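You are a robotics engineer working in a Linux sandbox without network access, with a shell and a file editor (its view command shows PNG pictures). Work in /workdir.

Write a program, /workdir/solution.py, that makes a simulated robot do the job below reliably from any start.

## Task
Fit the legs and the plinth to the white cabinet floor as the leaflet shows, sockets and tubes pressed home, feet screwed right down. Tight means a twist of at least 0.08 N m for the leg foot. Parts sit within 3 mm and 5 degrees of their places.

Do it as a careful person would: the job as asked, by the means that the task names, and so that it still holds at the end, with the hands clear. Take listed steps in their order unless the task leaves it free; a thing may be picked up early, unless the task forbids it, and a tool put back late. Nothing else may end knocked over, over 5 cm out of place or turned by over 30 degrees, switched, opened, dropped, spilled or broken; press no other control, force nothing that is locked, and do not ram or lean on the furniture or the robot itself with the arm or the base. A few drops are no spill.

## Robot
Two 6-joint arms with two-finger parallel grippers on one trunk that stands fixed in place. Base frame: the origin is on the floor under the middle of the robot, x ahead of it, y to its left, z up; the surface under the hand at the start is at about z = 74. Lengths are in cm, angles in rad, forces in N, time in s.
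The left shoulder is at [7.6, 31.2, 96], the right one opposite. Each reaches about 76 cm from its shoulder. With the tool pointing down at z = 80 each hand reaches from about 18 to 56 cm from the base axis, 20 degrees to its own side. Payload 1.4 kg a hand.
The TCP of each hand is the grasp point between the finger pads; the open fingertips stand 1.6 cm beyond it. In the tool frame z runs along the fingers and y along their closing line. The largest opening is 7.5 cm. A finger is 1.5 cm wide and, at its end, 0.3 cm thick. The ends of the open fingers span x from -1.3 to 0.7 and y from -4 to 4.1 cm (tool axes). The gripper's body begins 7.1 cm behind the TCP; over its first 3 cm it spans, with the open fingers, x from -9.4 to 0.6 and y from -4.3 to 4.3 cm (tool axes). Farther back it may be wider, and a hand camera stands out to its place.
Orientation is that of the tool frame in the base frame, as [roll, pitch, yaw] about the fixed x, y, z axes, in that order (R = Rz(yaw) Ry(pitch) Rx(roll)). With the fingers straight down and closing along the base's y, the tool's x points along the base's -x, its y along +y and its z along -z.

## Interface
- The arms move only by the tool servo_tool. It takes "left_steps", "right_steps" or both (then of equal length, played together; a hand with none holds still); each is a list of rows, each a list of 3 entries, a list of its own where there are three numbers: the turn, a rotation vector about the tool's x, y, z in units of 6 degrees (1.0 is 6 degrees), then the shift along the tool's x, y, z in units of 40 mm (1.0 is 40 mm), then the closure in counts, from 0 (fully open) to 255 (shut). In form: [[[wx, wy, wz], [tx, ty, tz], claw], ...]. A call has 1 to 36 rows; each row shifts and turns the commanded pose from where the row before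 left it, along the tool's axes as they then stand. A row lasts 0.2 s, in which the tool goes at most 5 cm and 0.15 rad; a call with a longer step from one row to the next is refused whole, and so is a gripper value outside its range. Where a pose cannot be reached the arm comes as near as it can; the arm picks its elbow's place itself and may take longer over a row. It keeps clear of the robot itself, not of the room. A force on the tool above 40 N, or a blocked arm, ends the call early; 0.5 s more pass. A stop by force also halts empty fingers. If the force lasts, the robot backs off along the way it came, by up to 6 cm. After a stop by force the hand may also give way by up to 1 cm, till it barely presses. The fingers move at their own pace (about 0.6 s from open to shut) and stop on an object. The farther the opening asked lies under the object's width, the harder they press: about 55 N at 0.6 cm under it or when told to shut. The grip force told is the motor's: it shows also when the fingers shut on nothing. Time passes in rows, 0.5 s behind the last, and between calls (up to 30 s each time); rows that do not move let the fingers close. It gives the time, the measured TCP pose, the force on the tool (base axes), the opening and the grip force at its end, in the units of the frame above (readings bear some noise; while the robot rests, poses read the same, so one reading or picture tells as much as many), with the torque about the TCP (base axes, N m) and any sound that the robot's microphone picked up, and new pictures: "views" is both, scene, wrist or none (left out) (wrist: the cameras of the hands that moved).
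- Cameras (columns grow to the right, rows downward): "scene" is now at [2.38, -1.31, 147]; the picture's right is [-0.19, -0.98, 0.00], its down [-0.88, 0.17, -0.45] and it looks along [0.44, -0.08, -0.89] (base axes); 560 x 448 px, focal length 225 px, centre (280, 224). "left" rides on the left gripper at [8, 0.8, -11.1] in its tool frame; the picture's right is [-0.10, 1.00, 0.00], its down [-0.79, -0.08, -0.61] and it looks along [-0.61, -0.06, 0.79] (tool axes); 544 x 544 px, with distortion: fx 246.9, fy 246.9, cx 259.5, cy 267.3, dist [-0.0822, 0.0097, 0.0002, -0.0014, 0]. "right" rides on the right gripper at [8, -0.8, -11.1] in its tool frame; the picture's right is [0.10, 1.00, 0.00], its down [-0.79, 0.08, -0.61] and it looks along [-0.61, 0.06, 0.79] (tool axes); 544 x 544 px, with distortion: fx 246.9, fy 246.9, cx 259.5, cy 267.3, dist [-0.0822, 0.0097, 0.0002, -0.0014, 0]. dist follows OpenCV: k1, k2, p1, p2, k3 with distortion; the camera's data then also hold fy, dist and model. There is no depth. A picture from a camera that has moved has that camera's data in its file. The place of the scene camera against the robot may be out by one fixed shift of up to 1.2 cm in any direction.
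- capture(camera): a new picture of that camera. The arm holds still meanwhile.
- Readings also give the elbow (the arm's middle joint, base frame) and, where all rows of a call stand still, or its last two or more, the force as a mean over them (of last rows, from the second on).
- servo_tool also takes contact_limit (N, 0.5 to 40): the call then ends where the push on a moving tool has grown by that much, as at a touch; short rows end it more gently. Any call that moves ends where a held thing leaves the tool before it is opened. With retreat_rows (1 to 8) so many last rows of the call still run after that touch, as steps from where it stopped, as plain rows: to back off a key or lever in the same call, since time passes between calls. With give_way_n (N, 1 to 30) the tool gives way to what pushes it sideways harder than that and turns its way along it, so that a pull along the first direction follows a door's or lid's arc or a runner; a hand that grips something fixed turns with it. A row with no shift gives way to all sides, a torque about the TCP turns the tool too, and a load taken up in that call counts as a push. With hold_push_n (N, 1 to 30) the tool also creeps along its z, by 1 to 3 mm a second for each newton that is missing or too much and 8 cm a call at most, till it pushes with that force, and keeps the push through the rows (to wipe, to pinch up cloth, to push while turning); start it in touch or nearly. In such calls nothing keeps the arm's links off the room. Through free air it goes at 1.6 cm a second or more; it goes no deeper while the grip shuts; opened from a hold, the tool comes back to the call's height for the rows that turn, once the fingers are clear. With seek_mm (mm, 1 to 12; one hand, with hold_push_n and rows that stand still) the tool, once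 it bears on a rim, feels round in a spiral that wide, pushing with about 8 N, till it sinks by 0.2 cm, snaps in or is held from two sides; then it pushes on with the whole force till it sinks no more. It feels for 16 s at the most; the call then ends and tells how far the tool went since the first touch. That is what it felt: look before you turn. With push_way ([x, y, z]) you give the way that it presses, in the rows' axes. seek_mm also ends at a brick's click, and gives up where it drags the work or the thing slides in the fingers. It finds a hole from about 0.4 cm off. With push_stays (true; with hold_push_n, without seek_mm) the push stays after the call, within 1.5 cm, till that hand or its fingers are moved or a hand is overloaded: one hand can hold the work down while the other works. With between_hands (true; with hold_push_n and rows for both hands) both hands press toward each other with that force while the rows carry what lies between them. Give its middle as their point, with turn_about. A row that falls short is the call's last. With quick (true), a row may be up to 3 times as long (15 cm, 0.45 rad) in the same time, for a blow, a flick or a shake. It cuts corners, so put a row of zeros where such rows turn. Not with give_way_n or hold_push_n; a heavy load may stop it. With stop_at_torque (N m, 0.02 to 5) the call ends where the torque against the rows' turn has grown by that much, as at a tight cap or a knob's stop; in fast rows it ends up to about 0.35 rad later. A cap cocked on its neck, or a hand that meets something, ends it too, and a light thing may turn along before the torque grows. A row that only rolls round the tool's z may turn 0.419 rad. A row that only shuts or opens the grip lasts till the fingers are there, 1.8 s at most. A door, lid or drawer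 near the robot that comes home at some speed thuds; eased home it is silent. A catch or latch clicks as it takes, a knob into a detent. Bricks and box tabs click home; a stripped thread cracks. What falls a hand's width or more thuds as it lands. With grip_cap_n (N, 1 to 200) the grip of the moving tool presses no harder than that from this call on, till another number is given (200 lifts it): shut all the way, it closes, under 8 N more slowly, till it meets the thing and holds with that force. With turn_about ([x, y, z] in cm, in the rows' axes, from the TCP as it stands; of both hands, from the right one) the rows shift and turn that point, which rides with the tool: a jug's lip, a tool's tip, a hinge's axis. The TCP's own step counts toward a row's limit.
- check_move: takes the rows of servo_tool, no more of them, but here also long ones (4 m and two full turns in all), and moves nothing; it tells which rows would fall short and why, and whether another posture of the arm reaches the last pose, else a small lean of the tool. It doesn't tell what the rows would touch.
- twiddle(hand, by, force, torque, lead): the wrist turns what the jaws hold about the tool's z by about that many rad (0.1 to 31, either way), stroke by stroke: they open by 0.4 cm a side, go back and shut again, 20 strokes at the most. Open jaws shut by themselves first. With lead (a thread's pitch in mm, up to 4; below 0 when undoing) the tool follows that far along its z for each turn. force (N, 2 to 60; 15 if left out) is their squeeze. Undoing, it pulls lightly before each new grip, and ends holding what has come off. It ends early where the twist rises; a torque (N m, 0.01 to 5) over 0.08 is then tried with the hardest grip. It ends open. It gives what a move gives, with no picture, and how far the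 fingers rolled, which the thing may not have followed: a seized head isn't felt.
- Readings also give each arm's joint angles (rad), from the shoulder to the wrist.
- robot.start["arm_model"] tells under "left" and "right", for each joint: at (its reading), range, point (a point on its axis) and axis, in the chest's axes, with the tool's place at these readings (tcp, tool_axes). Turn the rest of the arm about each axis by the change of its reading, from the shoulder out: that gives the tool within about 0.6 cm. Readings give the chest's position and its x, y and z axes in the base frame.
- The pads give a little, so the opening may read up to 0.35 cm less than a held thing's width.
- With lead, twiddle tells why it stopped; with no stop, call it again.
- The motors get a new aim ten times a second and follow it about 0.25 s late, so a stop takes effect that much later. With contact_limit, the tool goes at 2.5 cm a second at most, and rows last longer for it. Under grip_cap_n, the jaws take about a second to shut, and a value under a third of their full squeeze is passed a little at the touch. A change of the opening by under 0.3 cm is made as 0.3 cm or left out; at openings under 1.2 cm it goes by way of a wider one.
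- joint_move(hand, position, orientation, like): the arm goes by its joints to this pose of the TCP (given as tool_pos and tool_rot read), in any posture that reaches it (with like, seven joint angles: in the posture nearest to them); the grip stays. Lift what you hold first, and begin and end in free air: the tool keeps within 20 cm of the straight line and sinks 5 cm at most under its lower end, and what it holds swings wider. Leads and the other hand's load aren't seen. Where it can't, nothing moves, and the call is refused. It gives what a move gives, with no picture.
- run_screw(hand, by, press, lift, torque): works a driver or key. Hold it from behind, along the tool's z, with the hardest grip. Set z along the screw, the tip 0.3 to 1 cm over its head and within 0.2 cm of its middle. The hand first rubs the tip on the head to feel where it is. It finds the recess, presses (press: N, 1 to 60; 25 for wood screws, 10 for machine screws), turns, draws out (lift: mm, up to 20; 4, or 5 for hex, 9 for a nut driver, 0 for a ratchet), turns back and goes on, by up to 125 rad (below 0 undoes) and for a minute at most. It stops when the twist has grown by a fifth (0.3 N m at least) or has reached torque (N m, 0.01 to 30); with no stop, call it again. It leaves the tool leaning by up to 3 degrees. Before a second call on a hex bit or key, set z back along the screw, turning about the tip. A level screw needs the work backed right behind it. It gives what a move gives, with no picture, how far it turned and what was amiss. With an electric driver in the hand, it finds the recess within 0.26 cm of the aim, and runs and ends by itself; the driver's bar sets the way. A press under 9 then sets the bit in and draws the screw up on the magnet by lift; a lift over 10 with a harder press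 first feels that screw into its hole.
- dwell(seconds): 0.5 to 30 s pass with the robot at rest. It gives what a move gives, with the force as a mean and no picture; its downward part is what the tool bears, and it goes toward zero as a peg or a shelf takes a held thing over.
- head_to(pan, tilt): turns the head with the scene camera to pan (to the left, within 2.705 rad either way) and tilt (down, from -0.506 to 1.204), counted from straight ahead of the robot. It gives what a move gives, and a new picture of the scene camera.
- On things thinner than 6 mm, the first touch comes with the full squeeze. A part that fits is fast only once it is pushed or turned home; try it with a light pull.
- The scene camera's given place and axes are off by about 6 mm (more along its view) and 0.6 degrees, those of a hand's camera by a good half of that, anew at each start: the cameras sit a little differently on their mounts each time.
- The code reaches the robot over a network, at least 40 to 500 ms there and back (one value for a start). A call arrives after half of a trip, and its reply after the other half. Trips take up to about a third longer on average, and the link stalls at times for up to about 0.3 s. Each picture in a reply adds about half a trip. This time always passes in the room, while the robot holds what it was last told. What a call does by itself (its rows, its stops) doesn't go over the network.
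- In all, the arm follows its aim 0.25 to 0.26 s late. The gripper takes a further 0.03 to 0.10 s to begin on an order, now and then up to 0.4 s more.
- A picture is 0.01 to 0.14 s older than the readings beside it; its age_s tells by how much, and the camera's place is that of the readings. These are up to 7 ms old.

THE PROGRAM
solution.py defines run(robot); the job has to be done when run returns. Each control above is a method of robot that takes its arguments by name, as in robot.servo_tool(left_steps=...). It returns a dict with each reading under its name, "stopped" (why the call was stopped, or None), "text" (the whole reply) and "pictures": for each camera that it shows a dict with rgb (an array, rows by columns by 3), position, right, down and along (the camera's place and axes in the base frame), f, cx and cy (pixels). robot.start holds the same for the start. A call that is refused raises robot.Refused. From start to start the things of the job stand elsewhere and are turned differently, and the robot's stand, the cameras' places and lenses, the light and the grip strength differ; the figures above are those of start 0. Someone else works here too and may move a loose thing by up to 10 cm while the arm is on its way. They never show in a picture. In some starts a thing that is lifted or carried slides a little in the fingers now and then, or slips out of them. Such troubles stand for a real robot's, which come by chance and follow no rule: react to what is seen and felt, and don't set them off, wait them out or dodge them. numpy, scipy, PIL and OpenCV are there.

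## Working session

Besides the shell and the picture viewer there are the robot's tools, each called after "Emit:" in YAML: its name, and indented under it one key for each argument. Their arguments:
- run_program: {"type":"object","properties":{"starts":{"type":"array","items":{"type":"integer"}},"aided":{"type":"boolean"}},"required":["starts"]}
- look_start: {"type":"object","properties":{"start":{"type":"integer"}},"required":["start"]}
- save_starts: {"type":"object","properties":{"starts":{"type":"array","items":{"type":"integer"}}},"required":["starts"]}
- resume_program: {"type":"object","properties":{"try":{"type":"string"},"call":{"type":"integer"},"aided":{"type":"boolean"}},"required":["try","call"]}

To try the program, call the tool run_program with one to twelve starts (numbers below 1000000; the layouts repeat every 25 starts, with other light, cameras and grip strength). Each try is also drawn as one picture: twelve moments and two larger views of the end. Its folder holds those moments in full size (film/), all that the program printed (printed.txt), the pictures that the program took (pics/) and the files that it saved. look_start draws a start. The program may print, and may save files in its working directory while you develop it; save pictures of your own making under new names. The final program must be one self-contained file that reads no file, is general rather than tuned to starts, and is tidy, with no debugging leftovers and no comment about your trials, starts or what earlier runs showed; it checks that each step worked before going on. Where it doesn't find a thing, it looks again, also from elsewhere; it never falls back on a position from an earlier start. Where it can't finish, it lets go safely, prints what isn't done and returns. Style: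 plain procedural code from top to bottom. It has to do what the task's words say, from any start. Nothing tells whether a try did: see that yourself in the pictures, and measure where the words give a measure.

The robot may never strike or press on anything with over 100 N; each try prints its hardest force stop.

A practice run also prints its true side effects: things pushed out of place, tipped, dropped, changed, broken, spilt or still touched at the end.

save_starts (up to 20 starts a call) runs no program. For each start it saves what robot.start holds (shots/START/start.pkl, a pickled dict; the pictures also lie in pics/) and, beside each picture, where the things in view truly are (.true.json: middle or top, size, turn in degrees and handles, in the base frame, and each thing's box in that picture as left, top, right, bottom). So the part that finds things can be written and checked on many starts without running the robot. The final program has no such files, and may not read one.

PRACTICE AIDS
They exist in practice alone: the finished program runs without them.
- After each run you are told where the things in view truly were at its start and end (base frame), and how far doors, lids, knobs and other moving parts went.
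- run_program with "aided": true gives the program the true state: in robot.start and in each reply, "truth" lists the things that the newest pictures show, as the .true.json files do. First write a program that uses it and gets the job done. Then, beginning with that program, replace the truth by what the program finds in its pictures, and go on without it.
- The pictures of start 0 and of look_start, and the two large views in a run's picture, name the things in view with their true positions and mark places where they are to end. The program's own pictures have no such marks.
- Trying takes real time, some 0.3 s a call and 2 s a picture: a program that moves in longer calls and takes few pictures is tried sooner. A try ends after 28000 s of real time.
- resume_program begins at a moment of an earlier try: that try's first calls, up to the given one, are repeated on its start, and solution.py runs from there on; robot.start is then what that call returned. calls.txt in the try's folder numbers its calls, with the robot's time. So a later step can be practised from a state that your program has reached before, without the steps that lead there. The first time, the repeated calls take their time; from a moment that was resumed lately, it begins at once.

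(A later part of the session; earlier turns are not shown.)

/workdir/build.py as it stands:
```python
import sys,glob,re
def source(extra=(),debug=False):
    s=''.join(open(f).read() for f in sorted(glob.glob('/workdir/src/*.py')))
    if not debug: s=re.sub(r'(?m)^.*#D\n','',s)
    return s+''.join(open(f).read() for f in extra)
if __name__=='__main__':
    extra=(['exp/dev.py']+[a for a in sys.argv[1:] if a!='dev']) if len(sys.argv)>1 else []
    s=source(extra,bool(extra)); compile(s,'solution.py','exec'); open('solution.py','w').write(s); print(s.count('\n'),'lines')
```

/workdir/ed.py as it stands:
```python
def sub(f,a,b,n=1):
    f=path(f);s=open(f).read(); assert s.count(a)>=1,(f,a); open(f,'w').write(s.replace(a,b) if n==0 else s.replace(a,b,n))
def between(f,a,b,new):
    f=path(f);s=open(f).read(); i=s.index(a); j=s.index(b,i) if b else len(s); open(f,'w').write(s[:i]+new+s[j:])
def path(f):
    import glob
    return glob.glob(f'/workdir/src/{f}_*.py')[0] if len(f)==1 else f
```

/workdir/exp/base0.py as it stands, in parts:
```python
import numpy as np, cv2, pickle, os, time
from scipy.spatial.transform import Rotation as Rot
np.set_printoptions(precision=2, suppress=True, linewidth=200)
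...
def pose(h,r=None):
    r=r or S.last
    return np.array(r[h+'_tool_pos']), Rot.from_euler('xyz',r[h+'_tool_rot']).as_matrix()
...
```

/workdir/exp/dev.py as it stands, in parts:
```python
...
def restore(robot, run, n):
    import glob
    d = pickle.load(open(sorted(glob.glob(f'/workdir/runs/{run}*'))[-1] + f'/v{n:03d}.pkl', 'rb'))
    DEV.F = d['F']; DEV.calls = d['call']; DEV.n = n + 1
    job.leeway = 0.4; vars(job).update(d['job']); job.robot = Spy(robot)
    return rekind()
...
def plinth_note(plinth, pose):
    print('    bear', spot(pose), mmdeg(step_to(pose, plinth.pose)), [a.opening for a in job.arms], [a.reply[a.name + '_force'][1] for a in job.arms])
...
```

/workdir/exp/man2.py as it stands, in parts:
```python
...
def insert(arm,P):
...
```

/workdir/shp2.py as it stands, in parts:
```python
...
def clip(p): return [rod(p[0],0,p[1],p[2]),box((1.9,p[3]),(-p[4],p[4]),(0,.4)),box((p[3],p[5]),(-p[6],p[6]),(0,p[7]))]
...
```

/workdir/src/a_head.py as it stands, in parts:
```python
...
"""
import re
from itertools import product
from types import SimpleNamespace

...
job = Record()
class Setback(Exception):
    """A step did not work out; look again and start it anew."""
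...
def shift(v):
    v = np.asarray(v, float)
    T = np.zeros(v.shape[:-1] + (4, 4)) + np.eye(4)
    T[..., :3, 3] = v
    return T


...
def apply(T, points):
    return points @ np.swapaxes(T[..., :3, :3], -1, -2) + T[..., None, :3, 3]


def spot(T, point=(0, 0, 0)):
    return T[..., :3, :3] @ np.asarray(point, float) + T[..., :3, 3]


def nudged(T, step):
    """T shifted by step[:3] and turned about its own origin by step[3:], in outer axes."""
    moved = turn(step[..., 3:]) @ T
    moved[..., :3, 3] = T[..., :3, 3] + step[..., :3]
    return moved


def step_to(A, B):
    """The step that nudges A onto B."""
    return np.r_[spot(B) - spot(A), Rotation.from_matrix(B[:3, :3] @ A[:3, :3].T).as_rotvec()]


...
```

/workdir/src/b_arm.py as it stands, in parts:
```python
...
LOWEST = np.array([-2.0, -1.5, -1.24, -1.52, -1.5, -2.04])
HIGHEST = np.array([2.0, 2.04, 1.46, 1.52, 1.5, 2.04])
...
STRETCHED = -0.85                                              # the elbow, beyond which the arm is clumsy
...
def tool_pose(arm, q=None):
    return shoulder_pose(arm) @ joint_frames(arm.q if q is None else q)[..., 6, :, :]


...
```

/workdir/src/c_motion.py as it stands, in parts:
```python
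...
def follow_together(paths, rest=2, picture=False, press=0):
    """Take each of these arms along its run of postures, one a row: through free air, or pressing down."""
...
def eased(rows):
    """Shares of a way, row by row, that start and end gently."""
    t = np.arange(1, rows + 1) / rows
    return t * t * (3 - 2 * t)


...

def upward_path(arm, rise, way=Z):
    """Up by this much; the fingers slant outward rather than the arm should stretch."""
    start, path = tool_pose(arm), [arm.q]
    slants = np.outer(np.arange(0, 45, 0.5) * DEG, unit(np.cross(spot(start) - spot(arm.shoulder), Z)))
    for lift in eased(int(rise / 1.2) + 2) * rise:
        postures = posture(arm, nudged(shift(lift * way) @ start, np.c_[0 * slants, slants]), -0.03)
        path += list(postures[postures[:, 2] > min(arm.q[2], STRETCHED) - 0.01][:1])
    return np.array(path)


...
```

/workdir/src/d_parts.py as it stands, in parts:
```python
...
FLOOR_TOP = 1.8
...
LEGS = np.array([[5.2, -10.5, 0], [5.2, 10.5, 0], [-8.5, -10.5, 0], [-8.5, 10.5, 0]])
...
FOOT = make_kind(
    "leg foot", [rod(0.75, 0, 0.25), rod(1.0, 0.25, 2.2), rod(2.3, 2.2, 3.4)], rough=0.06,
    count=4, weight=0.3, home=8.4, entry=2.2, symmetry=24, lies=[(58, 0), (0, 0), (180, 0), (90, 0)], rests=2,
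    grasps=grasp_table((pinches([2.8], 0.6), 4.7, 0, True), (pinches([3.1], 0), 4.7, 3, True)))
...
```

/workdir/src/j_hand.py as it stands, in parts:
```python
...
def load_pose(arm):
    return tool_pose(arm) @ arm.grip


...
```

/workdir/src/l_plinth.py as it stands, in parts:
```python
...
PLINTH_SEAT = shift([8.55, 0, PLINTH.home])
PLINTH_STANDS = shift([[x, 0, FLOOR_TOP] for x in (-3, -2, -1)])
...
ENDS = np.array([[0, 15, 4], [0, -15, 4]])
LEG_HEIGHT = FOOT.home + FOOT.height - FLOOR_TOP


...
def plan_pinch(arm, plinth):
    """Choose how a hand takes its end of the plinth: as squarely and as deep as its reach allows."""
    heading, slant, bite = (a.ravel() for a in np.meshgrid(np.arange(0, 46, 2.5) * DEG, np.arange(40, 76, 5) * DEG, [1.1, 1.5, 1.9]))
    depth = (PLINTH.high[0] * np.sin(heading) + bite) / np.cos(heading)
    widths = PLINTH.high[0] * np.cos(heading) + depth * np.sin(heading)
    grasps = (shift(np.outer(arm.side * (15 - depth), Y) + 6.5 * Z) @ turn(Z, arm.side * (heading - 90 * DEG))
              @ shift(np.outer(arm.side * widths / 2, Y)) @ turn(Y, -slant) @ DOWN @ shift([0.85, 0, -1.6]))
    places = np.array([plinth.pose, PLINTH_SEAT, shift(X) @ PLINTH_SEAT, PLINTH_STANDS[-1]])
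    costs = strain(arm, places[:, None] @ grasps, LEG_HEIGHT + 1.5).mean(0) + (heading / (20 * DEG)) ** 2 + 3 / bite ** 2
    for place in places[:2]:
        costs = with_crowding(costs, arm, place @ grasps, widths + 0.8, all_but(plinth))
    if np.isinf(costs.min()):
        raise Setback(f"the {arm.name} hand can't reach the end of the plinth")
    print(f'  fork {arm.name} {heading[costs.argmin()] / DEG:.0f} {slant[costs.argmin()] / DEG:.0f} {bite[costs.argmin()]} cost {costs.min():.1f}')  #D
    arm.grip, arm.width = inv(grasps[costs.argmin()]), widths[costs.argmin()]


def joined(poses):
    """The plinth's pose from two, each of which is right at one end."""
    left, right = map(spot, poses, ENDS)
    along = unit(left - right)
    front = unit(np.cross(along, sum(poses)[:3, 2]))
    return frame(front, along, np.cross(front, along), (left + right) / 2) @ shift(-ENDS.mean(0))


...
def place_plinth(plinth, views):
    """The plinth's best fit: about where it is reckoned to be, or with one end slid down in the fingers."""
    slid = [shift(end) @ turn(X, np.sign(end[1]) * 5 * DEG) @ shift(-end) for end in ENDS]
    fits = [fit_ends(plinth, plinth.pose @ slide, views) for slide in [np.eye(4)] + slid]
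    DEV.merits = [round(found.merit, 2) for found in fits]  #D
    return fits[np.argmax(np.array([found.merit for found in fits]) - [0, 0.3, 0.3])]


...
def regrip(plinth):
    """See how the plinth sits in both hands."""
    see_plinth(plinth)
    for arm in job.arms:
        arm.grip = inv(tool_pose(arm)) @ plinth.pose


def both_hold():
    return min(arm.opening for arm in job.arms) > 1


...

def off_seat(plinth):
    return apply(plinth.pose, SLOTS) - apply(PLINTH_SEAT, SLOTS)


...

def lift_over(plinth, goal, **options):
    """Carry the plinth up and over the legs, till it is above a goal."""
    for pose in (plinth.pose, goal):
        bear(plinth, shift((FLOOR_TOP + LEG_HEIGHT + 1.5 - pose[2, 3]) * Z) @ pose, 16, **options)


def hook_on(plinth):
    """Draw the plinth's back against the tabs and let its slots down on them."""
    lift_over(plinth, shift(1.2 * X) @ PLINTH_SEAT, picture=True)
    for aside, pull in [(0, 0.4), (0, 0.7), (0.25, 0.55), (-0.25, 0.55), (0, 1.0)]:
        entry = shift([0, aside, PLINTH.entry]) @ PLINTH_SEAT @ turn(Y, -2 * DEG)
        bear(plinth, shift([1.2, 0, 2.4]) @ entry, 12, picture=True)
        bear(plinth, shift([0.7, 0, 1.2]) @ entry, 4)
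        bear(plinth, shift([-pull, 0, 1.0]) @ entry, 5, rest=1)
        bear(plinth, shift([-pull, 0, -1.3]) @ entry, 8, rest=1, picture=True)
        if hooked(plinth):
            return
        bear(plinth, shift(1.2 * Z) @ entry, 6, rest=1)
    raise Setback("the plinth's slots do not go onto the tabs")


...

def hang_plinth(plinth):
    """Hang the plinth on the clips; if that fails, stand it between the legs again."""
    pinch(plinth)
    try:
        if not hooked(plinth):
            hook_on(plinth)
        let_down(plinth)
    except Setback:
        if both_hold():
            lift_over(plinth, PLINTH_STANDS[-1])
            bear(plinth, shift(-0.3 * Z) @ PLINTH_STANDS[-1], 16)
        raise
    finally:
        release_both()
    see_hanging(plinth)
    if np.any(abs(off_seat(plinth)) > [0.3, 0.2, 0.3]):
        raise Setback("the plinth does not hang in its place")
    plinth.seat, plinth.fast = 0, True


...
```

```bash
cd /workdir && cat > /tmp/p.py <<'EOF'
import sys; sys.path.insert(0,'/workdir')
from ed import *
sub('l','- [0, 0.3, 0.3])]','- [0, 0.1, 0.1])]')
sub('a','import re\n','import re\nfrom contextlib import suppress\n')
sub('a','from scipy.spatial','from scipy.optimize import least_squares\nfrom scipy.spatial')
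sub('c','def upward_path(','''def nearest_path(arm, goal, rows):
    """Straight to a tool pose; where that is beyond easy reach, the hand turns a little rather than fall short."""
    low, high = LOWEST + arm.errors[:6], HIGHEST + arm.errors[:6]
    low[2] = STRETCHED - 0.2
    start, path = tool_pose(arm), [np.clip(arm.q, low, high)]
    for T in nudged(start, np.outer(eased(rows), step_to(start, goal))):
        path.append(least_squares(lambda q: step_to(tool_pose(arm, q), T) * [1, 1, 1, 3, 3, 3],
                                  path[-1], bounds=(low, high)).x)
    return np.array(path[1:])


def upward_path(''')
sub('l','LEG_HEIGHT = FOOT.home + FOOT.height - FLOOR_TOP\n','''BETWEEN_LEGS, BEYOND_LEGS = -2.0, PLINTH_SEAT[0, 3] + 1.2     # where it goes up and down, in x
OVER_FEET = FOOT.home + FOOT.height + 3.0                      # its height on the way there
''')
sub('l','shift(X) @ PLINTH_SEAT, PLINTH_STANDS[-1]])','shift([BEYOND_LEGS, 0, FLOOR_TOP]), PLINTH_STANDS[-1]])')
sub('l','LEG_HEIGHT + 1.5).mean(0)','OVER_FEET - FLOOR_TOP).mean(0)')
between('l','def both_hold','def off_seat','''def holding():
    return [arm for arm in job.arms if arm.opening > 1]


def held_pose():
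    return joined([load_pose(arm) for arm in job.arms])


def carry(pose, rows, **options):
    """Take the hands that hold the plinth straight to where it has this pose."""
    follow_together({arm: nearest_path(arm, pose @ inv(arm.grip), rows) for arm in holding()}, **options)


def bear(plinth, pose, rows, **options):
    """Carry the plinth in both hands to a pose, and note where it has got to."""
    carry(pose, rows, **options)
    if len(holding()) < 2:
        raise Setback("the plinth slipped from a hand")
    plinth.pose = held_pose()
    plinth_note(plinth, pose)  #D
    if options.get("picture"):
        regrip(plinth)


''')
between('l','def lift_over','    for aside, pull in','''def raise_up(plinth, **options):
    """Carry the plinth up till it is well above the feet."""
    x, y, _ = spot(held_pose())
    bear(plinth, shift([x if x < LEGS[0, 0] else BEYOND_LEGS, y, OVER_FEET]), 16, **options)


def hook_on(plinth):
    """Carry the plinth over the legs, draw its back against the tabs and let its slots down on them."""
    raise_up(plinth, picture=True)
    if apply(plinth.pose, ENDS * [1, 1, 0])[:, 2].min() < OVER_FEET - 1.5:
        raise Setback("the plinth slid in the fingers")
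    bear(plinth, shift([BEYOND_LEGS, 0, OVER_FEET]), 16, picture=True)
''')
sub('l','def hang_plinth','''def stand_back(plinth):
    """Stand the plinth between the legs again; if one hand has lost it, the other only lowers its end."""
    if len(holding()) == 2 and held_pose()[0, 3] > 0:
        with suppress(Setback):
            raise_up(plinth)
            bear(plinth, shift([BETWEEN_LEGS, 0, OVER_FEET]), 16)
    if len(holding()) < 2 and plinth in job.things:
        job.things.remove(plinth)
    plinth.pose = shift([BETWEEN_LEGS if held_pose()[0, 3] < LEGS[0, 0] else BEYOND_LEGS, 0, FLOOR_TOP])
    carry(shift(-0.3 * Z) @ plinth.pose, 16)


def hang_plinth''')
sub('l','''        if both_hold():
            lift_over(plinth, PLINTH_STANDS[-1])
            bear(plinth, shift(-0.3 * Z) @ PLINTH_STANDS[-1], 16)
''','''        stand_back(plinth)
''')
EOF
python3 /tmp/p.py; grep -n "LEG_HEIGHT\|both_hold\|lift_over" src/*.py mock*.py exp/dev.py; cat mk.sh; sed -n 1,200p mock.py
```

```text
#!/bin/bash
# mock runs on two processors, condensed
L=("$@"); [ ${#L[@]} = 0 ] && L=(`seq 0 24`); n=$(( (${#L[@]}+1)/2 ))
(python3 mock.py ${L[@]:0:$n} > v/m1.txt 2>&1 & python3 mock.py ${L[@]:$n} > v/m2.txt 2>&1; wait); cat v/m1.txt v/m2.txt > v/mock.txt
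sed -E "s/ \((rig|lef)[^)]*\)//g; s/ [STCFB][rl][0-9]+\/([0-9]|[12][0-9])(>[0-9]+)?\b//g; s/'//g; s/, follow, send//" v/mock.txt | uniq -c | sed -E 's/^ +1 //' | cut -c1-250 | head -${N:-80}
import build,pickle,json,time,sys,glob,builtins,traceback
exec(build.source(['exp/dev.py'],True))
V='-v' in sys.argv
out=[]
def print(*a):
    s=' '.join(map(str,a))
    if V: builtins.print(s)
    elif s.startswith('take'): w=s.split(); out.append(w[2][0].upper()+w[-7][0]+w[-5]+'/'+w[-1])
    elif 'hover slant' in s: out[-1]+='>'+s.split()[2]
    elif 'stroke' in s or 'fork' in s or 'drag' in s: out.append('('+' '.join(w[:3] for w in s.split()[1:] if w not in('slant','span','cost'))+')')
    elif 'Setback' in s or 'HIT' in s or 'DETOUR' in s or s.startswith('Not'): out.append('\n   '+s)
DAMPING=DAMPING*0
def motor_command(arm,q,way,effort): return q-arm.errors[:6]
def true_angles(arm,errors): return arm.motor+errors[:6]
def play(moves,picture=False):
    for arm,c in moves.items():
        c=np.array(c); assert np.isfinite(c).all()
        c=np.clip(c,LOWEST,HIGHEST); DEV.clock+=(.2*len(command_rows(arm.command,c))+.75)/len(moves)
        arm.opening=arm.width-.08 if arm.load else 7.5*(1-arm.claw/255)
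        if job.squeeze==20: arm.opening=max(arm.opening,arm.width)
        if arm.claw<255 or arm.load:
            th=job.things+job.bench; g=arm_gaps(arm,c+arm.errors[:6],arm.opening,th,bool(arm.load)).min(1)
            g0=arm_gaps(arm,c+arm.errors[:6],arm.opening,th).min(1)
            by=[f.name for f in traceback.extract_stack()[-6:-1]]
            if g0.min()<-.15 and not {'bear','press','drag_nearer'}&set(by) or g.min()<-.15 and 'travel' in by: print('HIT',th[g.argmin()].kind.name,g.min().round(1),by)
        arm.command=arm.motor=c[-1]; arm.q=true_angles(arm,arm.errors)
        if 'press' in [f.name for f in traceback.extract_stack()] and (not arm.load or '-t' not in sys.argv): job.heard+='snap'
def take_up_command(arm): pass
def holds(arm): return True
def hand_view(arm): return None
def close_look(arm,thing): return True
def look_in_hand(arm): pass
def judge_mouth(*a): return False
def survey(*a): pass
def scene_view(): pass
def look_at(*a): pass
def fit(view,kind,pose,spread,ignore=()):
    pose=pose.copy()
    if kind is FOOT:
        pose[2,3]=9.6 if ignore[0].seat is None else max(pose[2,3]-.15,FOOT.home)
        for a in job.arms: a.reply[a.name+'_moment']=[0,0,.3*(pose[2,3]==FOOT.home)]
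    else: pose[2,3]=kind.home
    return pose,.8
def plinth_note(*a): pass
def square_clip(c): pass
def see_plinth(p): p.pose=shift(Z*max(1.8-p.pose[2,3],0))@p.pose
def setup(s):
    th={}
    for f in glob.glob(f'shots/{s%25}/pics/*.true.json'):
        for t in json.load(open(f))['things']: th[(t['name'],tuple(t['centre']))]=t
    pl=[t for t in th.values() if t['name']=='plinth board'][0];F=np.array([pl['centre'][0]+.5,pl['centre'][1]+41.6,74])
    vars(job).update(robot=SimpleNamespace(start=pickle.load(open(f'shots/{s%25}/start.pkl','rb')),Refused=KeyError),heard='',rakings=0,squeeze=200,dice=np.random.default_rng(0),base=shift(-F));job.arms=[make_arm('left',1),make_arm('right',-1)]
    rng=np.random.default_rng(s)
    for a in job.arms:
        a.shoulder=shift(-F)@a.root; a.errors[:12]+=rng.normal(size=12)*ERROR_SPREAD[:12]*np.r_[np.ones(6),.3,.3,.3,.5,.5,.5]
        a.q=rest_posture(a);a.motor=a.command=a.q-a.errors[:6]
    job.things=[true_thing(t,F) for t in th.values() if t['name'] in KINDS];job.bench=true_bench(F);DEV.clock=0
    for t in loose(FOOT):
        if lean(t.pose)>.1:
            d=middle(t)-[-8,-28.5,0];k=abs(d[:2]).argmax();a=np.arctan2(*(np.eye(2)[k]*np.sign(d[k]))[::-1])+(s>=25)*rng.normal()*.5
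            t.pose=shift(middle(t)*[1,1,0])@turn(Z,a)@resting(FOOT,(58,0))[0]
    return F
if __name__=='__main__':
    for s in [int(a) for a in sys.argv[1:] if a[0]!='-'] or range(25):
        F=setup(s);out.clear();t0=time.time();n=[len(loose(k)) for k in SMALL_PARTS]
        try: work()
        except Exception: out.append('\n'+traceback.format_exc()[-700:])
        builtins.print(s,F[:2],n if n!=[4,4,2,4] else '',' '.join(out),'%.0fs/%.0f'%(time.time()-t0,DEV.clock),flush=True)
```

```bash
cd /workdir; ls; wc -l src/*; cat mk.sh
```

```text
body.py
build.py
cal.py
cal2.py
cal3.py
cams.py
cond.sh
cy.py
det.py
diag.py
dr.py
dt.py
ed.py
exp
fp.py
ih.py
ih2.py
ih3.py
ih4.py
jq.py
landstat.py
lay.pkl
lay.py
lg.sh
mdata.py
mem.py
mfeat.py
mk.sh
mk2.sh
mock.py
mock2.py
mont.py
mouth.txt
off.py
pics
pl.py
pl2.py
pl2.sh
plA.txt
plB.txt
plot.py
plruns.txt
pm.py
poses.pkl
rp.py
runs
s1.txt
s2.txt
sb.sh
sg.py
shots
show.py
shp.py
shp2.py
simplan.py
slips.py
solution.py
solution_044.py
solution_047.py
src
src_bak10
src_bak11
src_bak12
src_bak13
src_bak14
src_bak15
src_bak16
src_bak4
src_bak5
src_bak6
src_bak7
src_bak8
src_bak9
start0
t.py
t133.py
tw.py
v
watch.py
why.py
zv.py
    90 src/a_head.py
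   139 src/b_arm.py
   199 src/c_motion.py
   192 src/d_parts.py
   210 src/e_camera.py
   104 src/f_fit.py
   298 src/g_find.py
   366 src/h_plan.py
   219 src/i_look.py
   178 src/j_hand.py
   241 src/k_job.py
   328 src/l_plinth.py
   123 src/z_run.py
  2687 total
#!/bin/bash
# mock runs on two processors, condensed
L=("$@"); [ ${#L[@]} = 0 ] && L=(`seq 0 24`); n=$(( (${#L[@]}+1)/2 ))
(python3 mock.py ${L[@]:0:$n} > v/m1.txt 2>&1 & python3 mock.py ${L[@]:$n} > v/m2.txt 2>&1; wait); cat v/m1.txt v/m2.txt > v/mock.txt
sed -E "s/ \((rig|lef)[^)]*\)//g; s/ [STCFB][rl][0-9]+\/([0-9]|[12][0-9])(>[0-9]+)?\b//g; s/'//g; s/, follow, send//" v/mock.txt | uniq -c | sed -E 's/^ +1 //' | cut -c1-250 | head -${N:-80}
```

```bash
cd /workdir; cat src/l_plinth.py
```

```text
# ---------------------------------------------------------------- the plinth
# One hand can't hold the plinth upright as far out as its place. So it is first stood between
# the legs; there each hand pinches one end, askew.

PLINTH_SEAT = shift([8.55, 0, PLINTH.home])
PLINTH_STANDS = shift([[x, 0, FLOOR_TOP] for x in (-3, -2, -1)])
SLOTS = np.array([[0, 10.5, 4], [0, -10.5, 4]])
ENDS = np.array([[0, 15, 4], [0, -15, 4]])
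BETWEEN_LEGS, BEYOND_LEGS = -2.0, PLINTH_SEAT[0, 3] + 1.2     # where it goes up and down, in x
OVER_FEET = FOOT.home + FOOT.height + 3.0                      # its height on the way there


def clip_yaw(clip):
    """Look from both sides how far a clip is turned on its tube."""
    poses, views = seats(CLIP, clip.seat) @ turn(Z, np.arange(0, 360, 3) * DEG), []
    for _ in range(3):
        sides = np.array([-Y, Y]) @ clip.pose[:3, :3].T
        look_at(spot(clip.pose, [3.2, 0, 2.5]) + 1.6 * sides, unit(sides + 1.3 * Z), 14, views, 2)
        signs = [np.maximum(sign, 0.3 * sign) for sign in (part_signs(view, [clip]) for view in views)]
        edges = [(edge_maps(view, *cells(view, middle(clip))[::-1].astype(int)), view.unexplained) for view in views]
        best = best_match(views, signs, CLIP, poses, CELL, edges)
        print(f'  clip {clip.seat} v{DEV.n - 1} {len(views)} yaw {np.arctan2(best.pose[1, 0], best.pose[0, 0]) / DEG:.0f} merit {best.merit:.1f}', versus(CLIP, best.pose))  #D
        if best.merit > 10:
            break
    pose = max(poses, key=lambda pose: pose[:3, 0] @ best.pose[:3, 0])
    fits = [fit(view, CLIP, pose, spread([0.05] * 3, [0, 0, 6]), [clip]) for view in views] + [(pose, 0.1)]
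    tab = sum(share ** 4 * pose[:3, 0] for pose, share in fits)
    yaw = np.arctan2(tab[1], tab[0])
    clip.pose = seats(CLIP, clip.seat)[0] @ turn(Z, yaw)
    print(f'  fine yaw {yaw / DEG:.0f}')  #D
    return yaw


def plan_nudge(clip, yaw):
    """The arm, and the poses of its shut fingers, that push a clip's tab round toward the plinth's side."""
    side, tube = np.sign(yaw), shift(LEGS[clip.seat])
    goal = make_thing(CLIP, clip.pose @ turn(Z, -side * min(abs(yaw), 50 * DEG)))
    tips = spot(tube @ turn(Z, yaw + side * np.linspace(55 * DEG, 15 * DEG - min(abs(yaw), 50 * DEG), 40)), [3.2, 0, 6.4])
    heading, slant, roll = (a.ravel() * DEG for a in np.meshgrid(range(-120, 121, 10), range(0, 76, 5), range(0, 360, 15)))
    hands = turn(Z, heading) @ turn(Y, -slant) @ turn(Z, roll) @ DOWN @ shift([0.1, 0, -1.45])
    best = Record(cost=np.inf)
    for arm in job.arms:
        costs = sum(joint_strain(arm, shift(tip) @ hands) for tip in (tips[0] + HOVER * Z, tips[0], tips[-1]))
        costs = with_crowding(costs + slant ** 2 + parked(arm), arm, shift(tips[0]) @ hands, 0, job.things + job.bench)
        for tip in tips[[15, 30]]:
            costs = with_crowding(costs, arm, shift(tip) @ hands, 0, all_but(clip))
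        if costs.min() < best.cost:
            best = Record(cost=costs.min(), arm=arm, poses=shift(tips) @ hands[costs.argmin()])
    if np.isinf(best.cost):
        raise Setback("the fingertips don't reach the clip's tab")
    gaps = arm_gaps(best.arm, posture(best.arm, best.poses, -0.1), 0, [goal])[0]
    print(f'  nudge {best.arm.name} cost {best.cost:.1f} z', best.poses[0][:3, 2], 'y', best.poses[0][:3, 1], np.argmax(gaps <= max(gaps.min(), 0)))  #D
    return best.arm, best.poses[:1 + np.argmax(gaps <= max(gaps.min(), 0))]


def square_clip(clip):
    """A clip is free to turn on its tube; see that its tab faces the plinth's place."""
    for _ in range(8):
        yaw = clip_yaw(clip)
        if abs(yaw) < 10 * DEG:
            return
        arm, poses = plan_nudge(clip, yaw)
        ready_fingers(arm, 0)
        travel(arm, shift(HOVER * Z) @ poses[0], rest=0)
        land(arm, poses[0], height=HOVER)
        follow(arm, posture(arm, poses[::-2][::-1], -0.1))
        follow(arm, posture(arm, poses[:-13:-4], -0.1), rest=0)
        follow(arm, upward_path(arm, HOVER), rest=0)
    raise Setback("a plinth clip does not face the plinth's side")


def plan_pinch(arm, plinth):
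    """Choose how a hand takes its end of the plinth: as squarely and as deep as its reach allows."""
    heading, slant, bite = (a.ravel() for a in np.meshgrid(np.arange(0, 46, 2.5) * DEG, np.arange(40, 76, 5) * DEG, [1.1, 1.5, 1.9]))
    depth = (PLINTH.high[0] * np.sin(heading) + bite) / np.cos(heading)
    widths = PLINTH.high[0] * np.cos(heading) + depth * np.sin(heading)
    grasps = (shift(np.outer(arm.side * (15 - depth), Y) + 6.5 * Z) @ turn(Z, arm.side * (heading - 90 * DEG))
              @ shift(np.outer(arm.side * widths / 2, Y)) @ turn(Y, -slant) @ DOWN @ shift([0.85, 0, -1.6]))
    places = np.array([plinth.pose, PLINTH_SEAT, shift([BEYOND_LEGS, 0, FLOOR_TOP]), PLINTH_STANDS[-1]])
    costs = strain(arm, places[:, None] @ grasps, OVER_FEET - FLOOR_TOP).mean(0) + (heading / (20 * DEG)) ** 2 + 3 / bite ** 2
    for place in places[:2]:
        costs = with_crowding(costs, arm, place @ grasps, widths + 0.8, all_but(plinth))
    if np.isinf(costs.min()):
        raise Setback(f"the {arm.name} hand can't reach the end of the plinth")
    print(f'  fork {arm.name} {heading[costs.argmin()] / DEG:.0f} {slant[costs.argmin()] / DEG:.0f} {bite[costs.argmin()]} cost {costs.min():.1f}')  #D
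    arm.grip, arm.width = inv(grasps[costs.argmin()]), widths[costs.argmin()]


def joined(poses):
    """The plinth's pose from two, each of which is right at one end."""
    left, right = map(spot, poses, ENDS)
    along = unit(left - right)
    front = unit(np.cross(along, sum(poses)[:3, 2]))
    return frame(front, along, np.cross(front, along), (left + right) / 2) @ shift(-ENDS.mean(0))


def end_signs(view, pose, shifts):
    """How well the plinth's near end fits the picture and the cabinet floor, for each of these shifts.

    Its lower and upper edge are the first that are met from its middle outward, but the lower
    one does not show against the side of the cabinet floor, which is of the same board.
    """
    end, eye, signs = 15 * view.arm.side, spot(inv(pose), spot(view.pose)), []
    for height, outward in [(0, -1), (PLINTH.height, 1)]:
        ladder = np.arange(-2.6, 3, 0.04)
        rungs = plane_grid(height + outward * ladder, np.linspace(0.4, 1.2, 9), end)[..., [1, 2, 0]]
        colours = np.log(colours_at(view, project(view, apply(pose, rungs))).mean(1) + 15)
        colours += colours - colours.mean(1, keepdims=True)
        steps = norm(colours[4:] - colours[:-4], axis=1)
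        first = steps / (steps + 0.05 + np.maximum.accumulate(np.r_[np.full(7, 0.1), steps[:-7]]))
        corners = shifts @ pose[:3, :3] + [0.8, end, height]
        seen_at = eye[2] + (corners[..., 2] - eye[2]) * (end - eye[1]) / (corners[..., 1] - eye[1])
        signs.append(np.interp(outward * (seen_at - height), ladder[2:-2], first))
    lower = spot(pose, [0.8, end, 0]) + shifts
    gap = lower[..., 2] - FLOOR_TOP
    merged = (abs(MAP[0, 0, 1] + CELL * cells(view, lower)[..., 0]) > FLOOR_HALF[1] - 0.15) & (gap < 0.15)
    return np.maximum(signs[0], 0.45 * merged) + signs[1] + np.interp(gap, [-0.4, -0.05, 0.05, 0.2], [-1, 0.15, 0.15, 0])


def fit_ends(plinth, guess, views):
    """The plinth's pose near a guess by a view of each end, the least share of its edges that were found, and its merit."""
    shifts = plane_grid(np.arange(-1.5, 1.51, 0.05), np.arange(-2, 2.01, 0.04), 0)[..., [2, 0, 1]]
    poses = [fit(view, PLINTH, guess, spread([0.3, 0.3, 0.3], [0, 2, 0]), [plinth])[0] for view in views]
    for _ in range(2):
        poses = [shift((spot(guess, end) - spot(pose, end)) * [0, 1, 1]) @ pose for pose, end in zip(poses, ENDS)]
        signs = [end_signs(view, pose, shifts) - abs(shifts) @ [0, 0.15, 0.15] for view, pose in zip(views, poses)]
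        merits = sum(sign.max(1) for sign in signs)
        along = merits.argmax()
        pose = joined([shift(shifts[along, sign[along].argmax()]) @ pose for pose, sign in zip(poses, signs)])
        poses, shares = zip(*(fit(view, PLINTH, pose, spread([0.25, 0.1, 0.05], [0, 2, 0.5]), [plinth]) for view in views))
    return Record(pose=joined(poses), share=min(shares), merit=merits.max() + 2 * sum(shares))


def place_plinth(plinth, views):
    """The plinth's best fit: about where it is reckoned to be, or with one end slid down in the fingers."""
    slid = [shift(end) @ turn(X, np.sign(end[1]) * 5 * DEG) @ shift(-end) for end in ENDS]
    fits = [fit_ends(plinth, plinth.pose @ slide, views) for slide in [np.eye(4)] + slid]
    DEV.merits = [round(found.merit, 2) for found in fits]  #D
    return fits[np.argmax(np.array([found.merit for found in fits]) - [0, 0.1, 0.1])]


def see_plinth(plinth):
    """Set the plinth's pose by what each hand's camera shows of its own end."""
    found = place_plinth(plinth, [hand_view(arm) for arm in job.arms])
    print(f'    see v{DEV.n - 1} {found.share:.2f}', *DEV.merits, mmdeg(step_to(plinth.pose, found.pose)), 'seat', mmdeg(step_to(PLINTH_SEAT, found.pose)), versus(PLINTH, found.pose))  #D
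    if found.share < 0.35:
        job.things.remove(plinth)
        raise Setback("the plinth is not where it should be")
    plinth.pose = found.pose


def regrip(plinth):
    """See how the plinth sits in both hands."""
    see_plinth(plinth)
    for arm in job.arms:
        arm.grip = inv(tool_pose(arm)) @ plinth.pose


def holding():
    return [arm for arm in job.arms if arm.opening > 1]


def held_pose():
    return joined([load_pose(arm) for arm in job.arms])


def carry(pose, rows, **options):
    """Take the hands that hold the plinth straight to where it has this pose."""
    follow_together({arm: nearest_path(arm, pose @ inv(arm.grip), rows) for arm in holding()}, **options)


def bear(plinth, pose, rows, **options):
    """Carry the plinth in both hands to a pose, and note where it has got to."""
    carry(pose, rows, **options)
    if len(holding()) < 2:
        raise Setback("the plinth slipped from a hand")
    plinth.pose = held_pose()
    plinth_note(plinth, pose)  #D
    if options.get("picture"):
        regrip(plinth)


def off_seat(plinth):
    return apply(plinth.pose, SLOTS) - apply(PLINTH_SEAT, SLOTS)


def hooked(plinth):
    return np.all((off_seat(plinth) > -1.2) & (off_seat(plinth) < [0.4, 1.2, PLINTH.entry - 0.5]))


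def raise_up(plinth, **options):
    """Carry the plinth up till it is well above the feet."""
    x, y, _ = spot(held_pose())
    bear(plinth, shift([x if x < LEGS[0, 0] else BEYOND_LEGS, y, OVER_FEET]), 16, **options)


def hook_on(plinth):
    """Carry the plinth over the legs, draw its back against the tabs and let its slots down on them."""
    raise_up(plinth, picture=True)
    if apply(plinth.pose, ENDS * [1, 1, 0])[:, 2].min() < OVER_FEET - 1.5:
        raise Setback("the plinth slid in the fingers")
    bear(plinth, shift([BEYOND_LEGS, 0, OVER_FEET]), 16, picture=True)
    for aside, pull in [(0, 0.4), (0, 0.7), (0.25, 0.55), (-0.25, 0.55), (0, 1.0)]:
        entry = shift([0, aside, PLINTH.entry]) @ PLINTH_SEAT @ turn(Y, -2 * DEG)
        bear(plinth, shift([1.2, 0, 2.4]) @ entry, 12, picture=True)
        bear(plinth, shift([0.7, 0, 1.2]) @ entry, 4)
        bear(plinth, shift([-pull, 0, 1.0]) @ entry, 5, rest=1)
        bear(plinth, shift([-pull, 0, -1.3]) @ entry, 8, rest=1, picture=True)
        if hooked(plinth):
            return
        bear(plinth, shift(1.2 * Z) @ entry, 6, rest=1)
    raise Setback("the plinth's slots do not go onto the tabs")


def let_down(plinth):
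    """Lower the hooked plinth onto the cabinet floor, midway in the play of its slots."""
    aside = -plinth.stray
    for _ in range(4):
        bear(plinth, shift([0, aside, 0.8]) @ PLINTH_SEAT, 4, rest=1)
        bear(plinth, shift([0, aside, -0.6]) @ PLINTH_SEAT, 6, rest=1, picture=True)
        miss = plinth.pose[1, 3] + plinth.stray
        if abs(miss) < 0.12 and off_seat(plinth)[:, 2].max() < 0.2:
            break
        aside -= 0.8 * miss


def pinch(plinth):
    """Take the plinth by both ends."""
    for arm in sorted(job.arms, key=parked):
        plan_pinch(arm, plinth)
        ready_fingers(arm, arm.width + 1.5)
        take_up_command(arm)
        follow(arm, route(arm, posture(arm, shift(1.3 * HOVER * Z) @ plinth.pose @ inv(arm.grip), 0)))
    see_plinth(plinth)
    for arm in job.arms:
        land(arm, plinth.pose @ inv(arm.grip), height=HOVER)
    job.squeeze = 20
    for arm in job.arms:
        arm.claw = closure(0)
    play({arm: [arm.command] * 5 for arm in job.arms}, picture=True)
    regrip(plinth)
    for arm in job.arms:
        arm.thrust = PLINTH.weight / 2 * Z - 4 * arm.side * Y


def release_both():
    for arm in job.arms:
        arm.thrust = 0
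    play({arm: [arm.motor] * 2 for arm in job.arms})
    for arm in job.arms:
        arm.claw = closure(arm.opening + 0.8)
    play({arm: [arm.command] * 3 for arm in job.arms})
    job.squeeze = 200
    follow_together({arm: upward_path(arm, 1.3 * HOVER) for arm in job.arms}, picture=True)


def see_hanging(plinth):
    """See where the plinth has come to rest, and how far along that is from where the hands took it to be.

    The views of its ends show little of that, so its back is looked at, too.
    """
    reckoned, views = plinth.pose[1, 3], []
    see_plinth(plinth)
    look_at(apply(plinth.pose, ENDS + 4 * Z), unit(Z - X), 28, views, 2)
    for view in views:
        pose, share = fit(view, PLINTH, plinth.pose, spread([0.05, 0.15, 0.05], [0, 0.5, 0]), [plinth])
        print(f'    back v{view.n} {share:.2f} cal {view.share:.2f}', spot(view.pose).round(), mmdeg(step_to(PLINTH_SEAT, pose)), versus(PLINTH, pose))  #D
        plinth.pose = shift((share > 0.35) * 0.7 * (pose[1, 3] - plinth.pose[1, 3]) * Y) @ plinth.pose
    plinth.stray = np.clip(plinth.pose[1, 3] - reckoned, -0.2, 0.2)


def stand_back(plinth):
    """Stand the plinth between the legs again; if one hand has lost it, the other only lowers its end."""
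    if len(holding()) == 2 and held_pose()[0, 3] > 0:
        with suppress(Setback):
            raise_up(plinth)
            bear(plinth, shift([BETWEEN_LEGS, 0, OVER_FEET]), 16)
    if len(holding()) < 2 and plinth in job.things:
        job.things.remove(plinth)
    plinth.pose = shift([BETWEEN_LEGS if held_pose()[0, 3] < LEGS[0, 0] else BEYOND_LEGS, 0, FLOOR_TOP])
    carry(shift(-0.3 * Z) @ plinth.pose, 16)


def hang_plinth(plinth):
    """Hang the plinth on the clips; if that fails, stand it between the legs again."""
    pinch(plinth)
    try:
        if not hooked(plinth):
            hook_on(plinth)
        let_down(plinth)
    except Setback:
        stand_back(plinth)
        raise
    finally:
        release_both()
    see_hanging(plinth)
    if np.any(abs(off_seat(plinth)) > [0.3, 0.2, 0.3]):
        raise Setback("the plinth does not hang in its place")
    plinth.seat, plinth.fast = 0, True


def make_way(parts):
    """Stand the plinth elsewhere on the table, if it keeps the hands from all of these parts."""
    if not parts or not loose(PLINTH) or any(hardship(part, np.eye(4)) < AWKWARD for part in parts):
        return
    plinth = loose(PLINTH)[0]
    ways = np.concatenate([middle(part) + np.outer(np.linspace(0, 0.6, 20), to_shoulder(part)) for part in parts])
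    grid = plane_grid(np.arange(-12, 13, 4), np.arange(-60, 61, 3), 0).reshape(-1, 3)
    places = np.vstack([plinth.pose[None], (shift(grid)[:, None] @ resting(PLINTH, step=30)).reshape(-1, 4, 4)])
    bases = apply(places, np.linspace(*ENDS * [1, 1.1, 0], 12))
    off_the_ways = norm(bases[:, :, None] - ways, axis=-1).min((1, 2)) > 9
    free = gaps_to([other for other in all_but(plinth) if other is not job.bench[0]], bases, 3).min(0) > 3.5
    places = places[off_the_ways & free & (distance(job.bench[0].kind.shape, bases).max(1) < 0.1)]
    if len(places) and not off_the_ways[0]:
        onward = (reach_costs(PLINTH, places, HOVER) + reach_costs(PLINTH, PLINTH_STANDS, HOVER).min(0)).min((1, 2))
        put_down(*bring(PLINTH, places[onward <= max(onward.min(), 12)]))


def fit_plinth():
    if not any(abs(middle(plinth)[:2]).max() < 12 for plinth in loose(PLINTH)):
        put_down(*bring(PLINTH, PLINTH_STANDS))
    plinth = loose(PLINTH)[0]
    if middle(plinth)[0] < LEGS[0, 0]:
        for leg in range(CLIP.count):
            square_clip(seated(CLIP, leg))
    hang_plinth(plinth)
```

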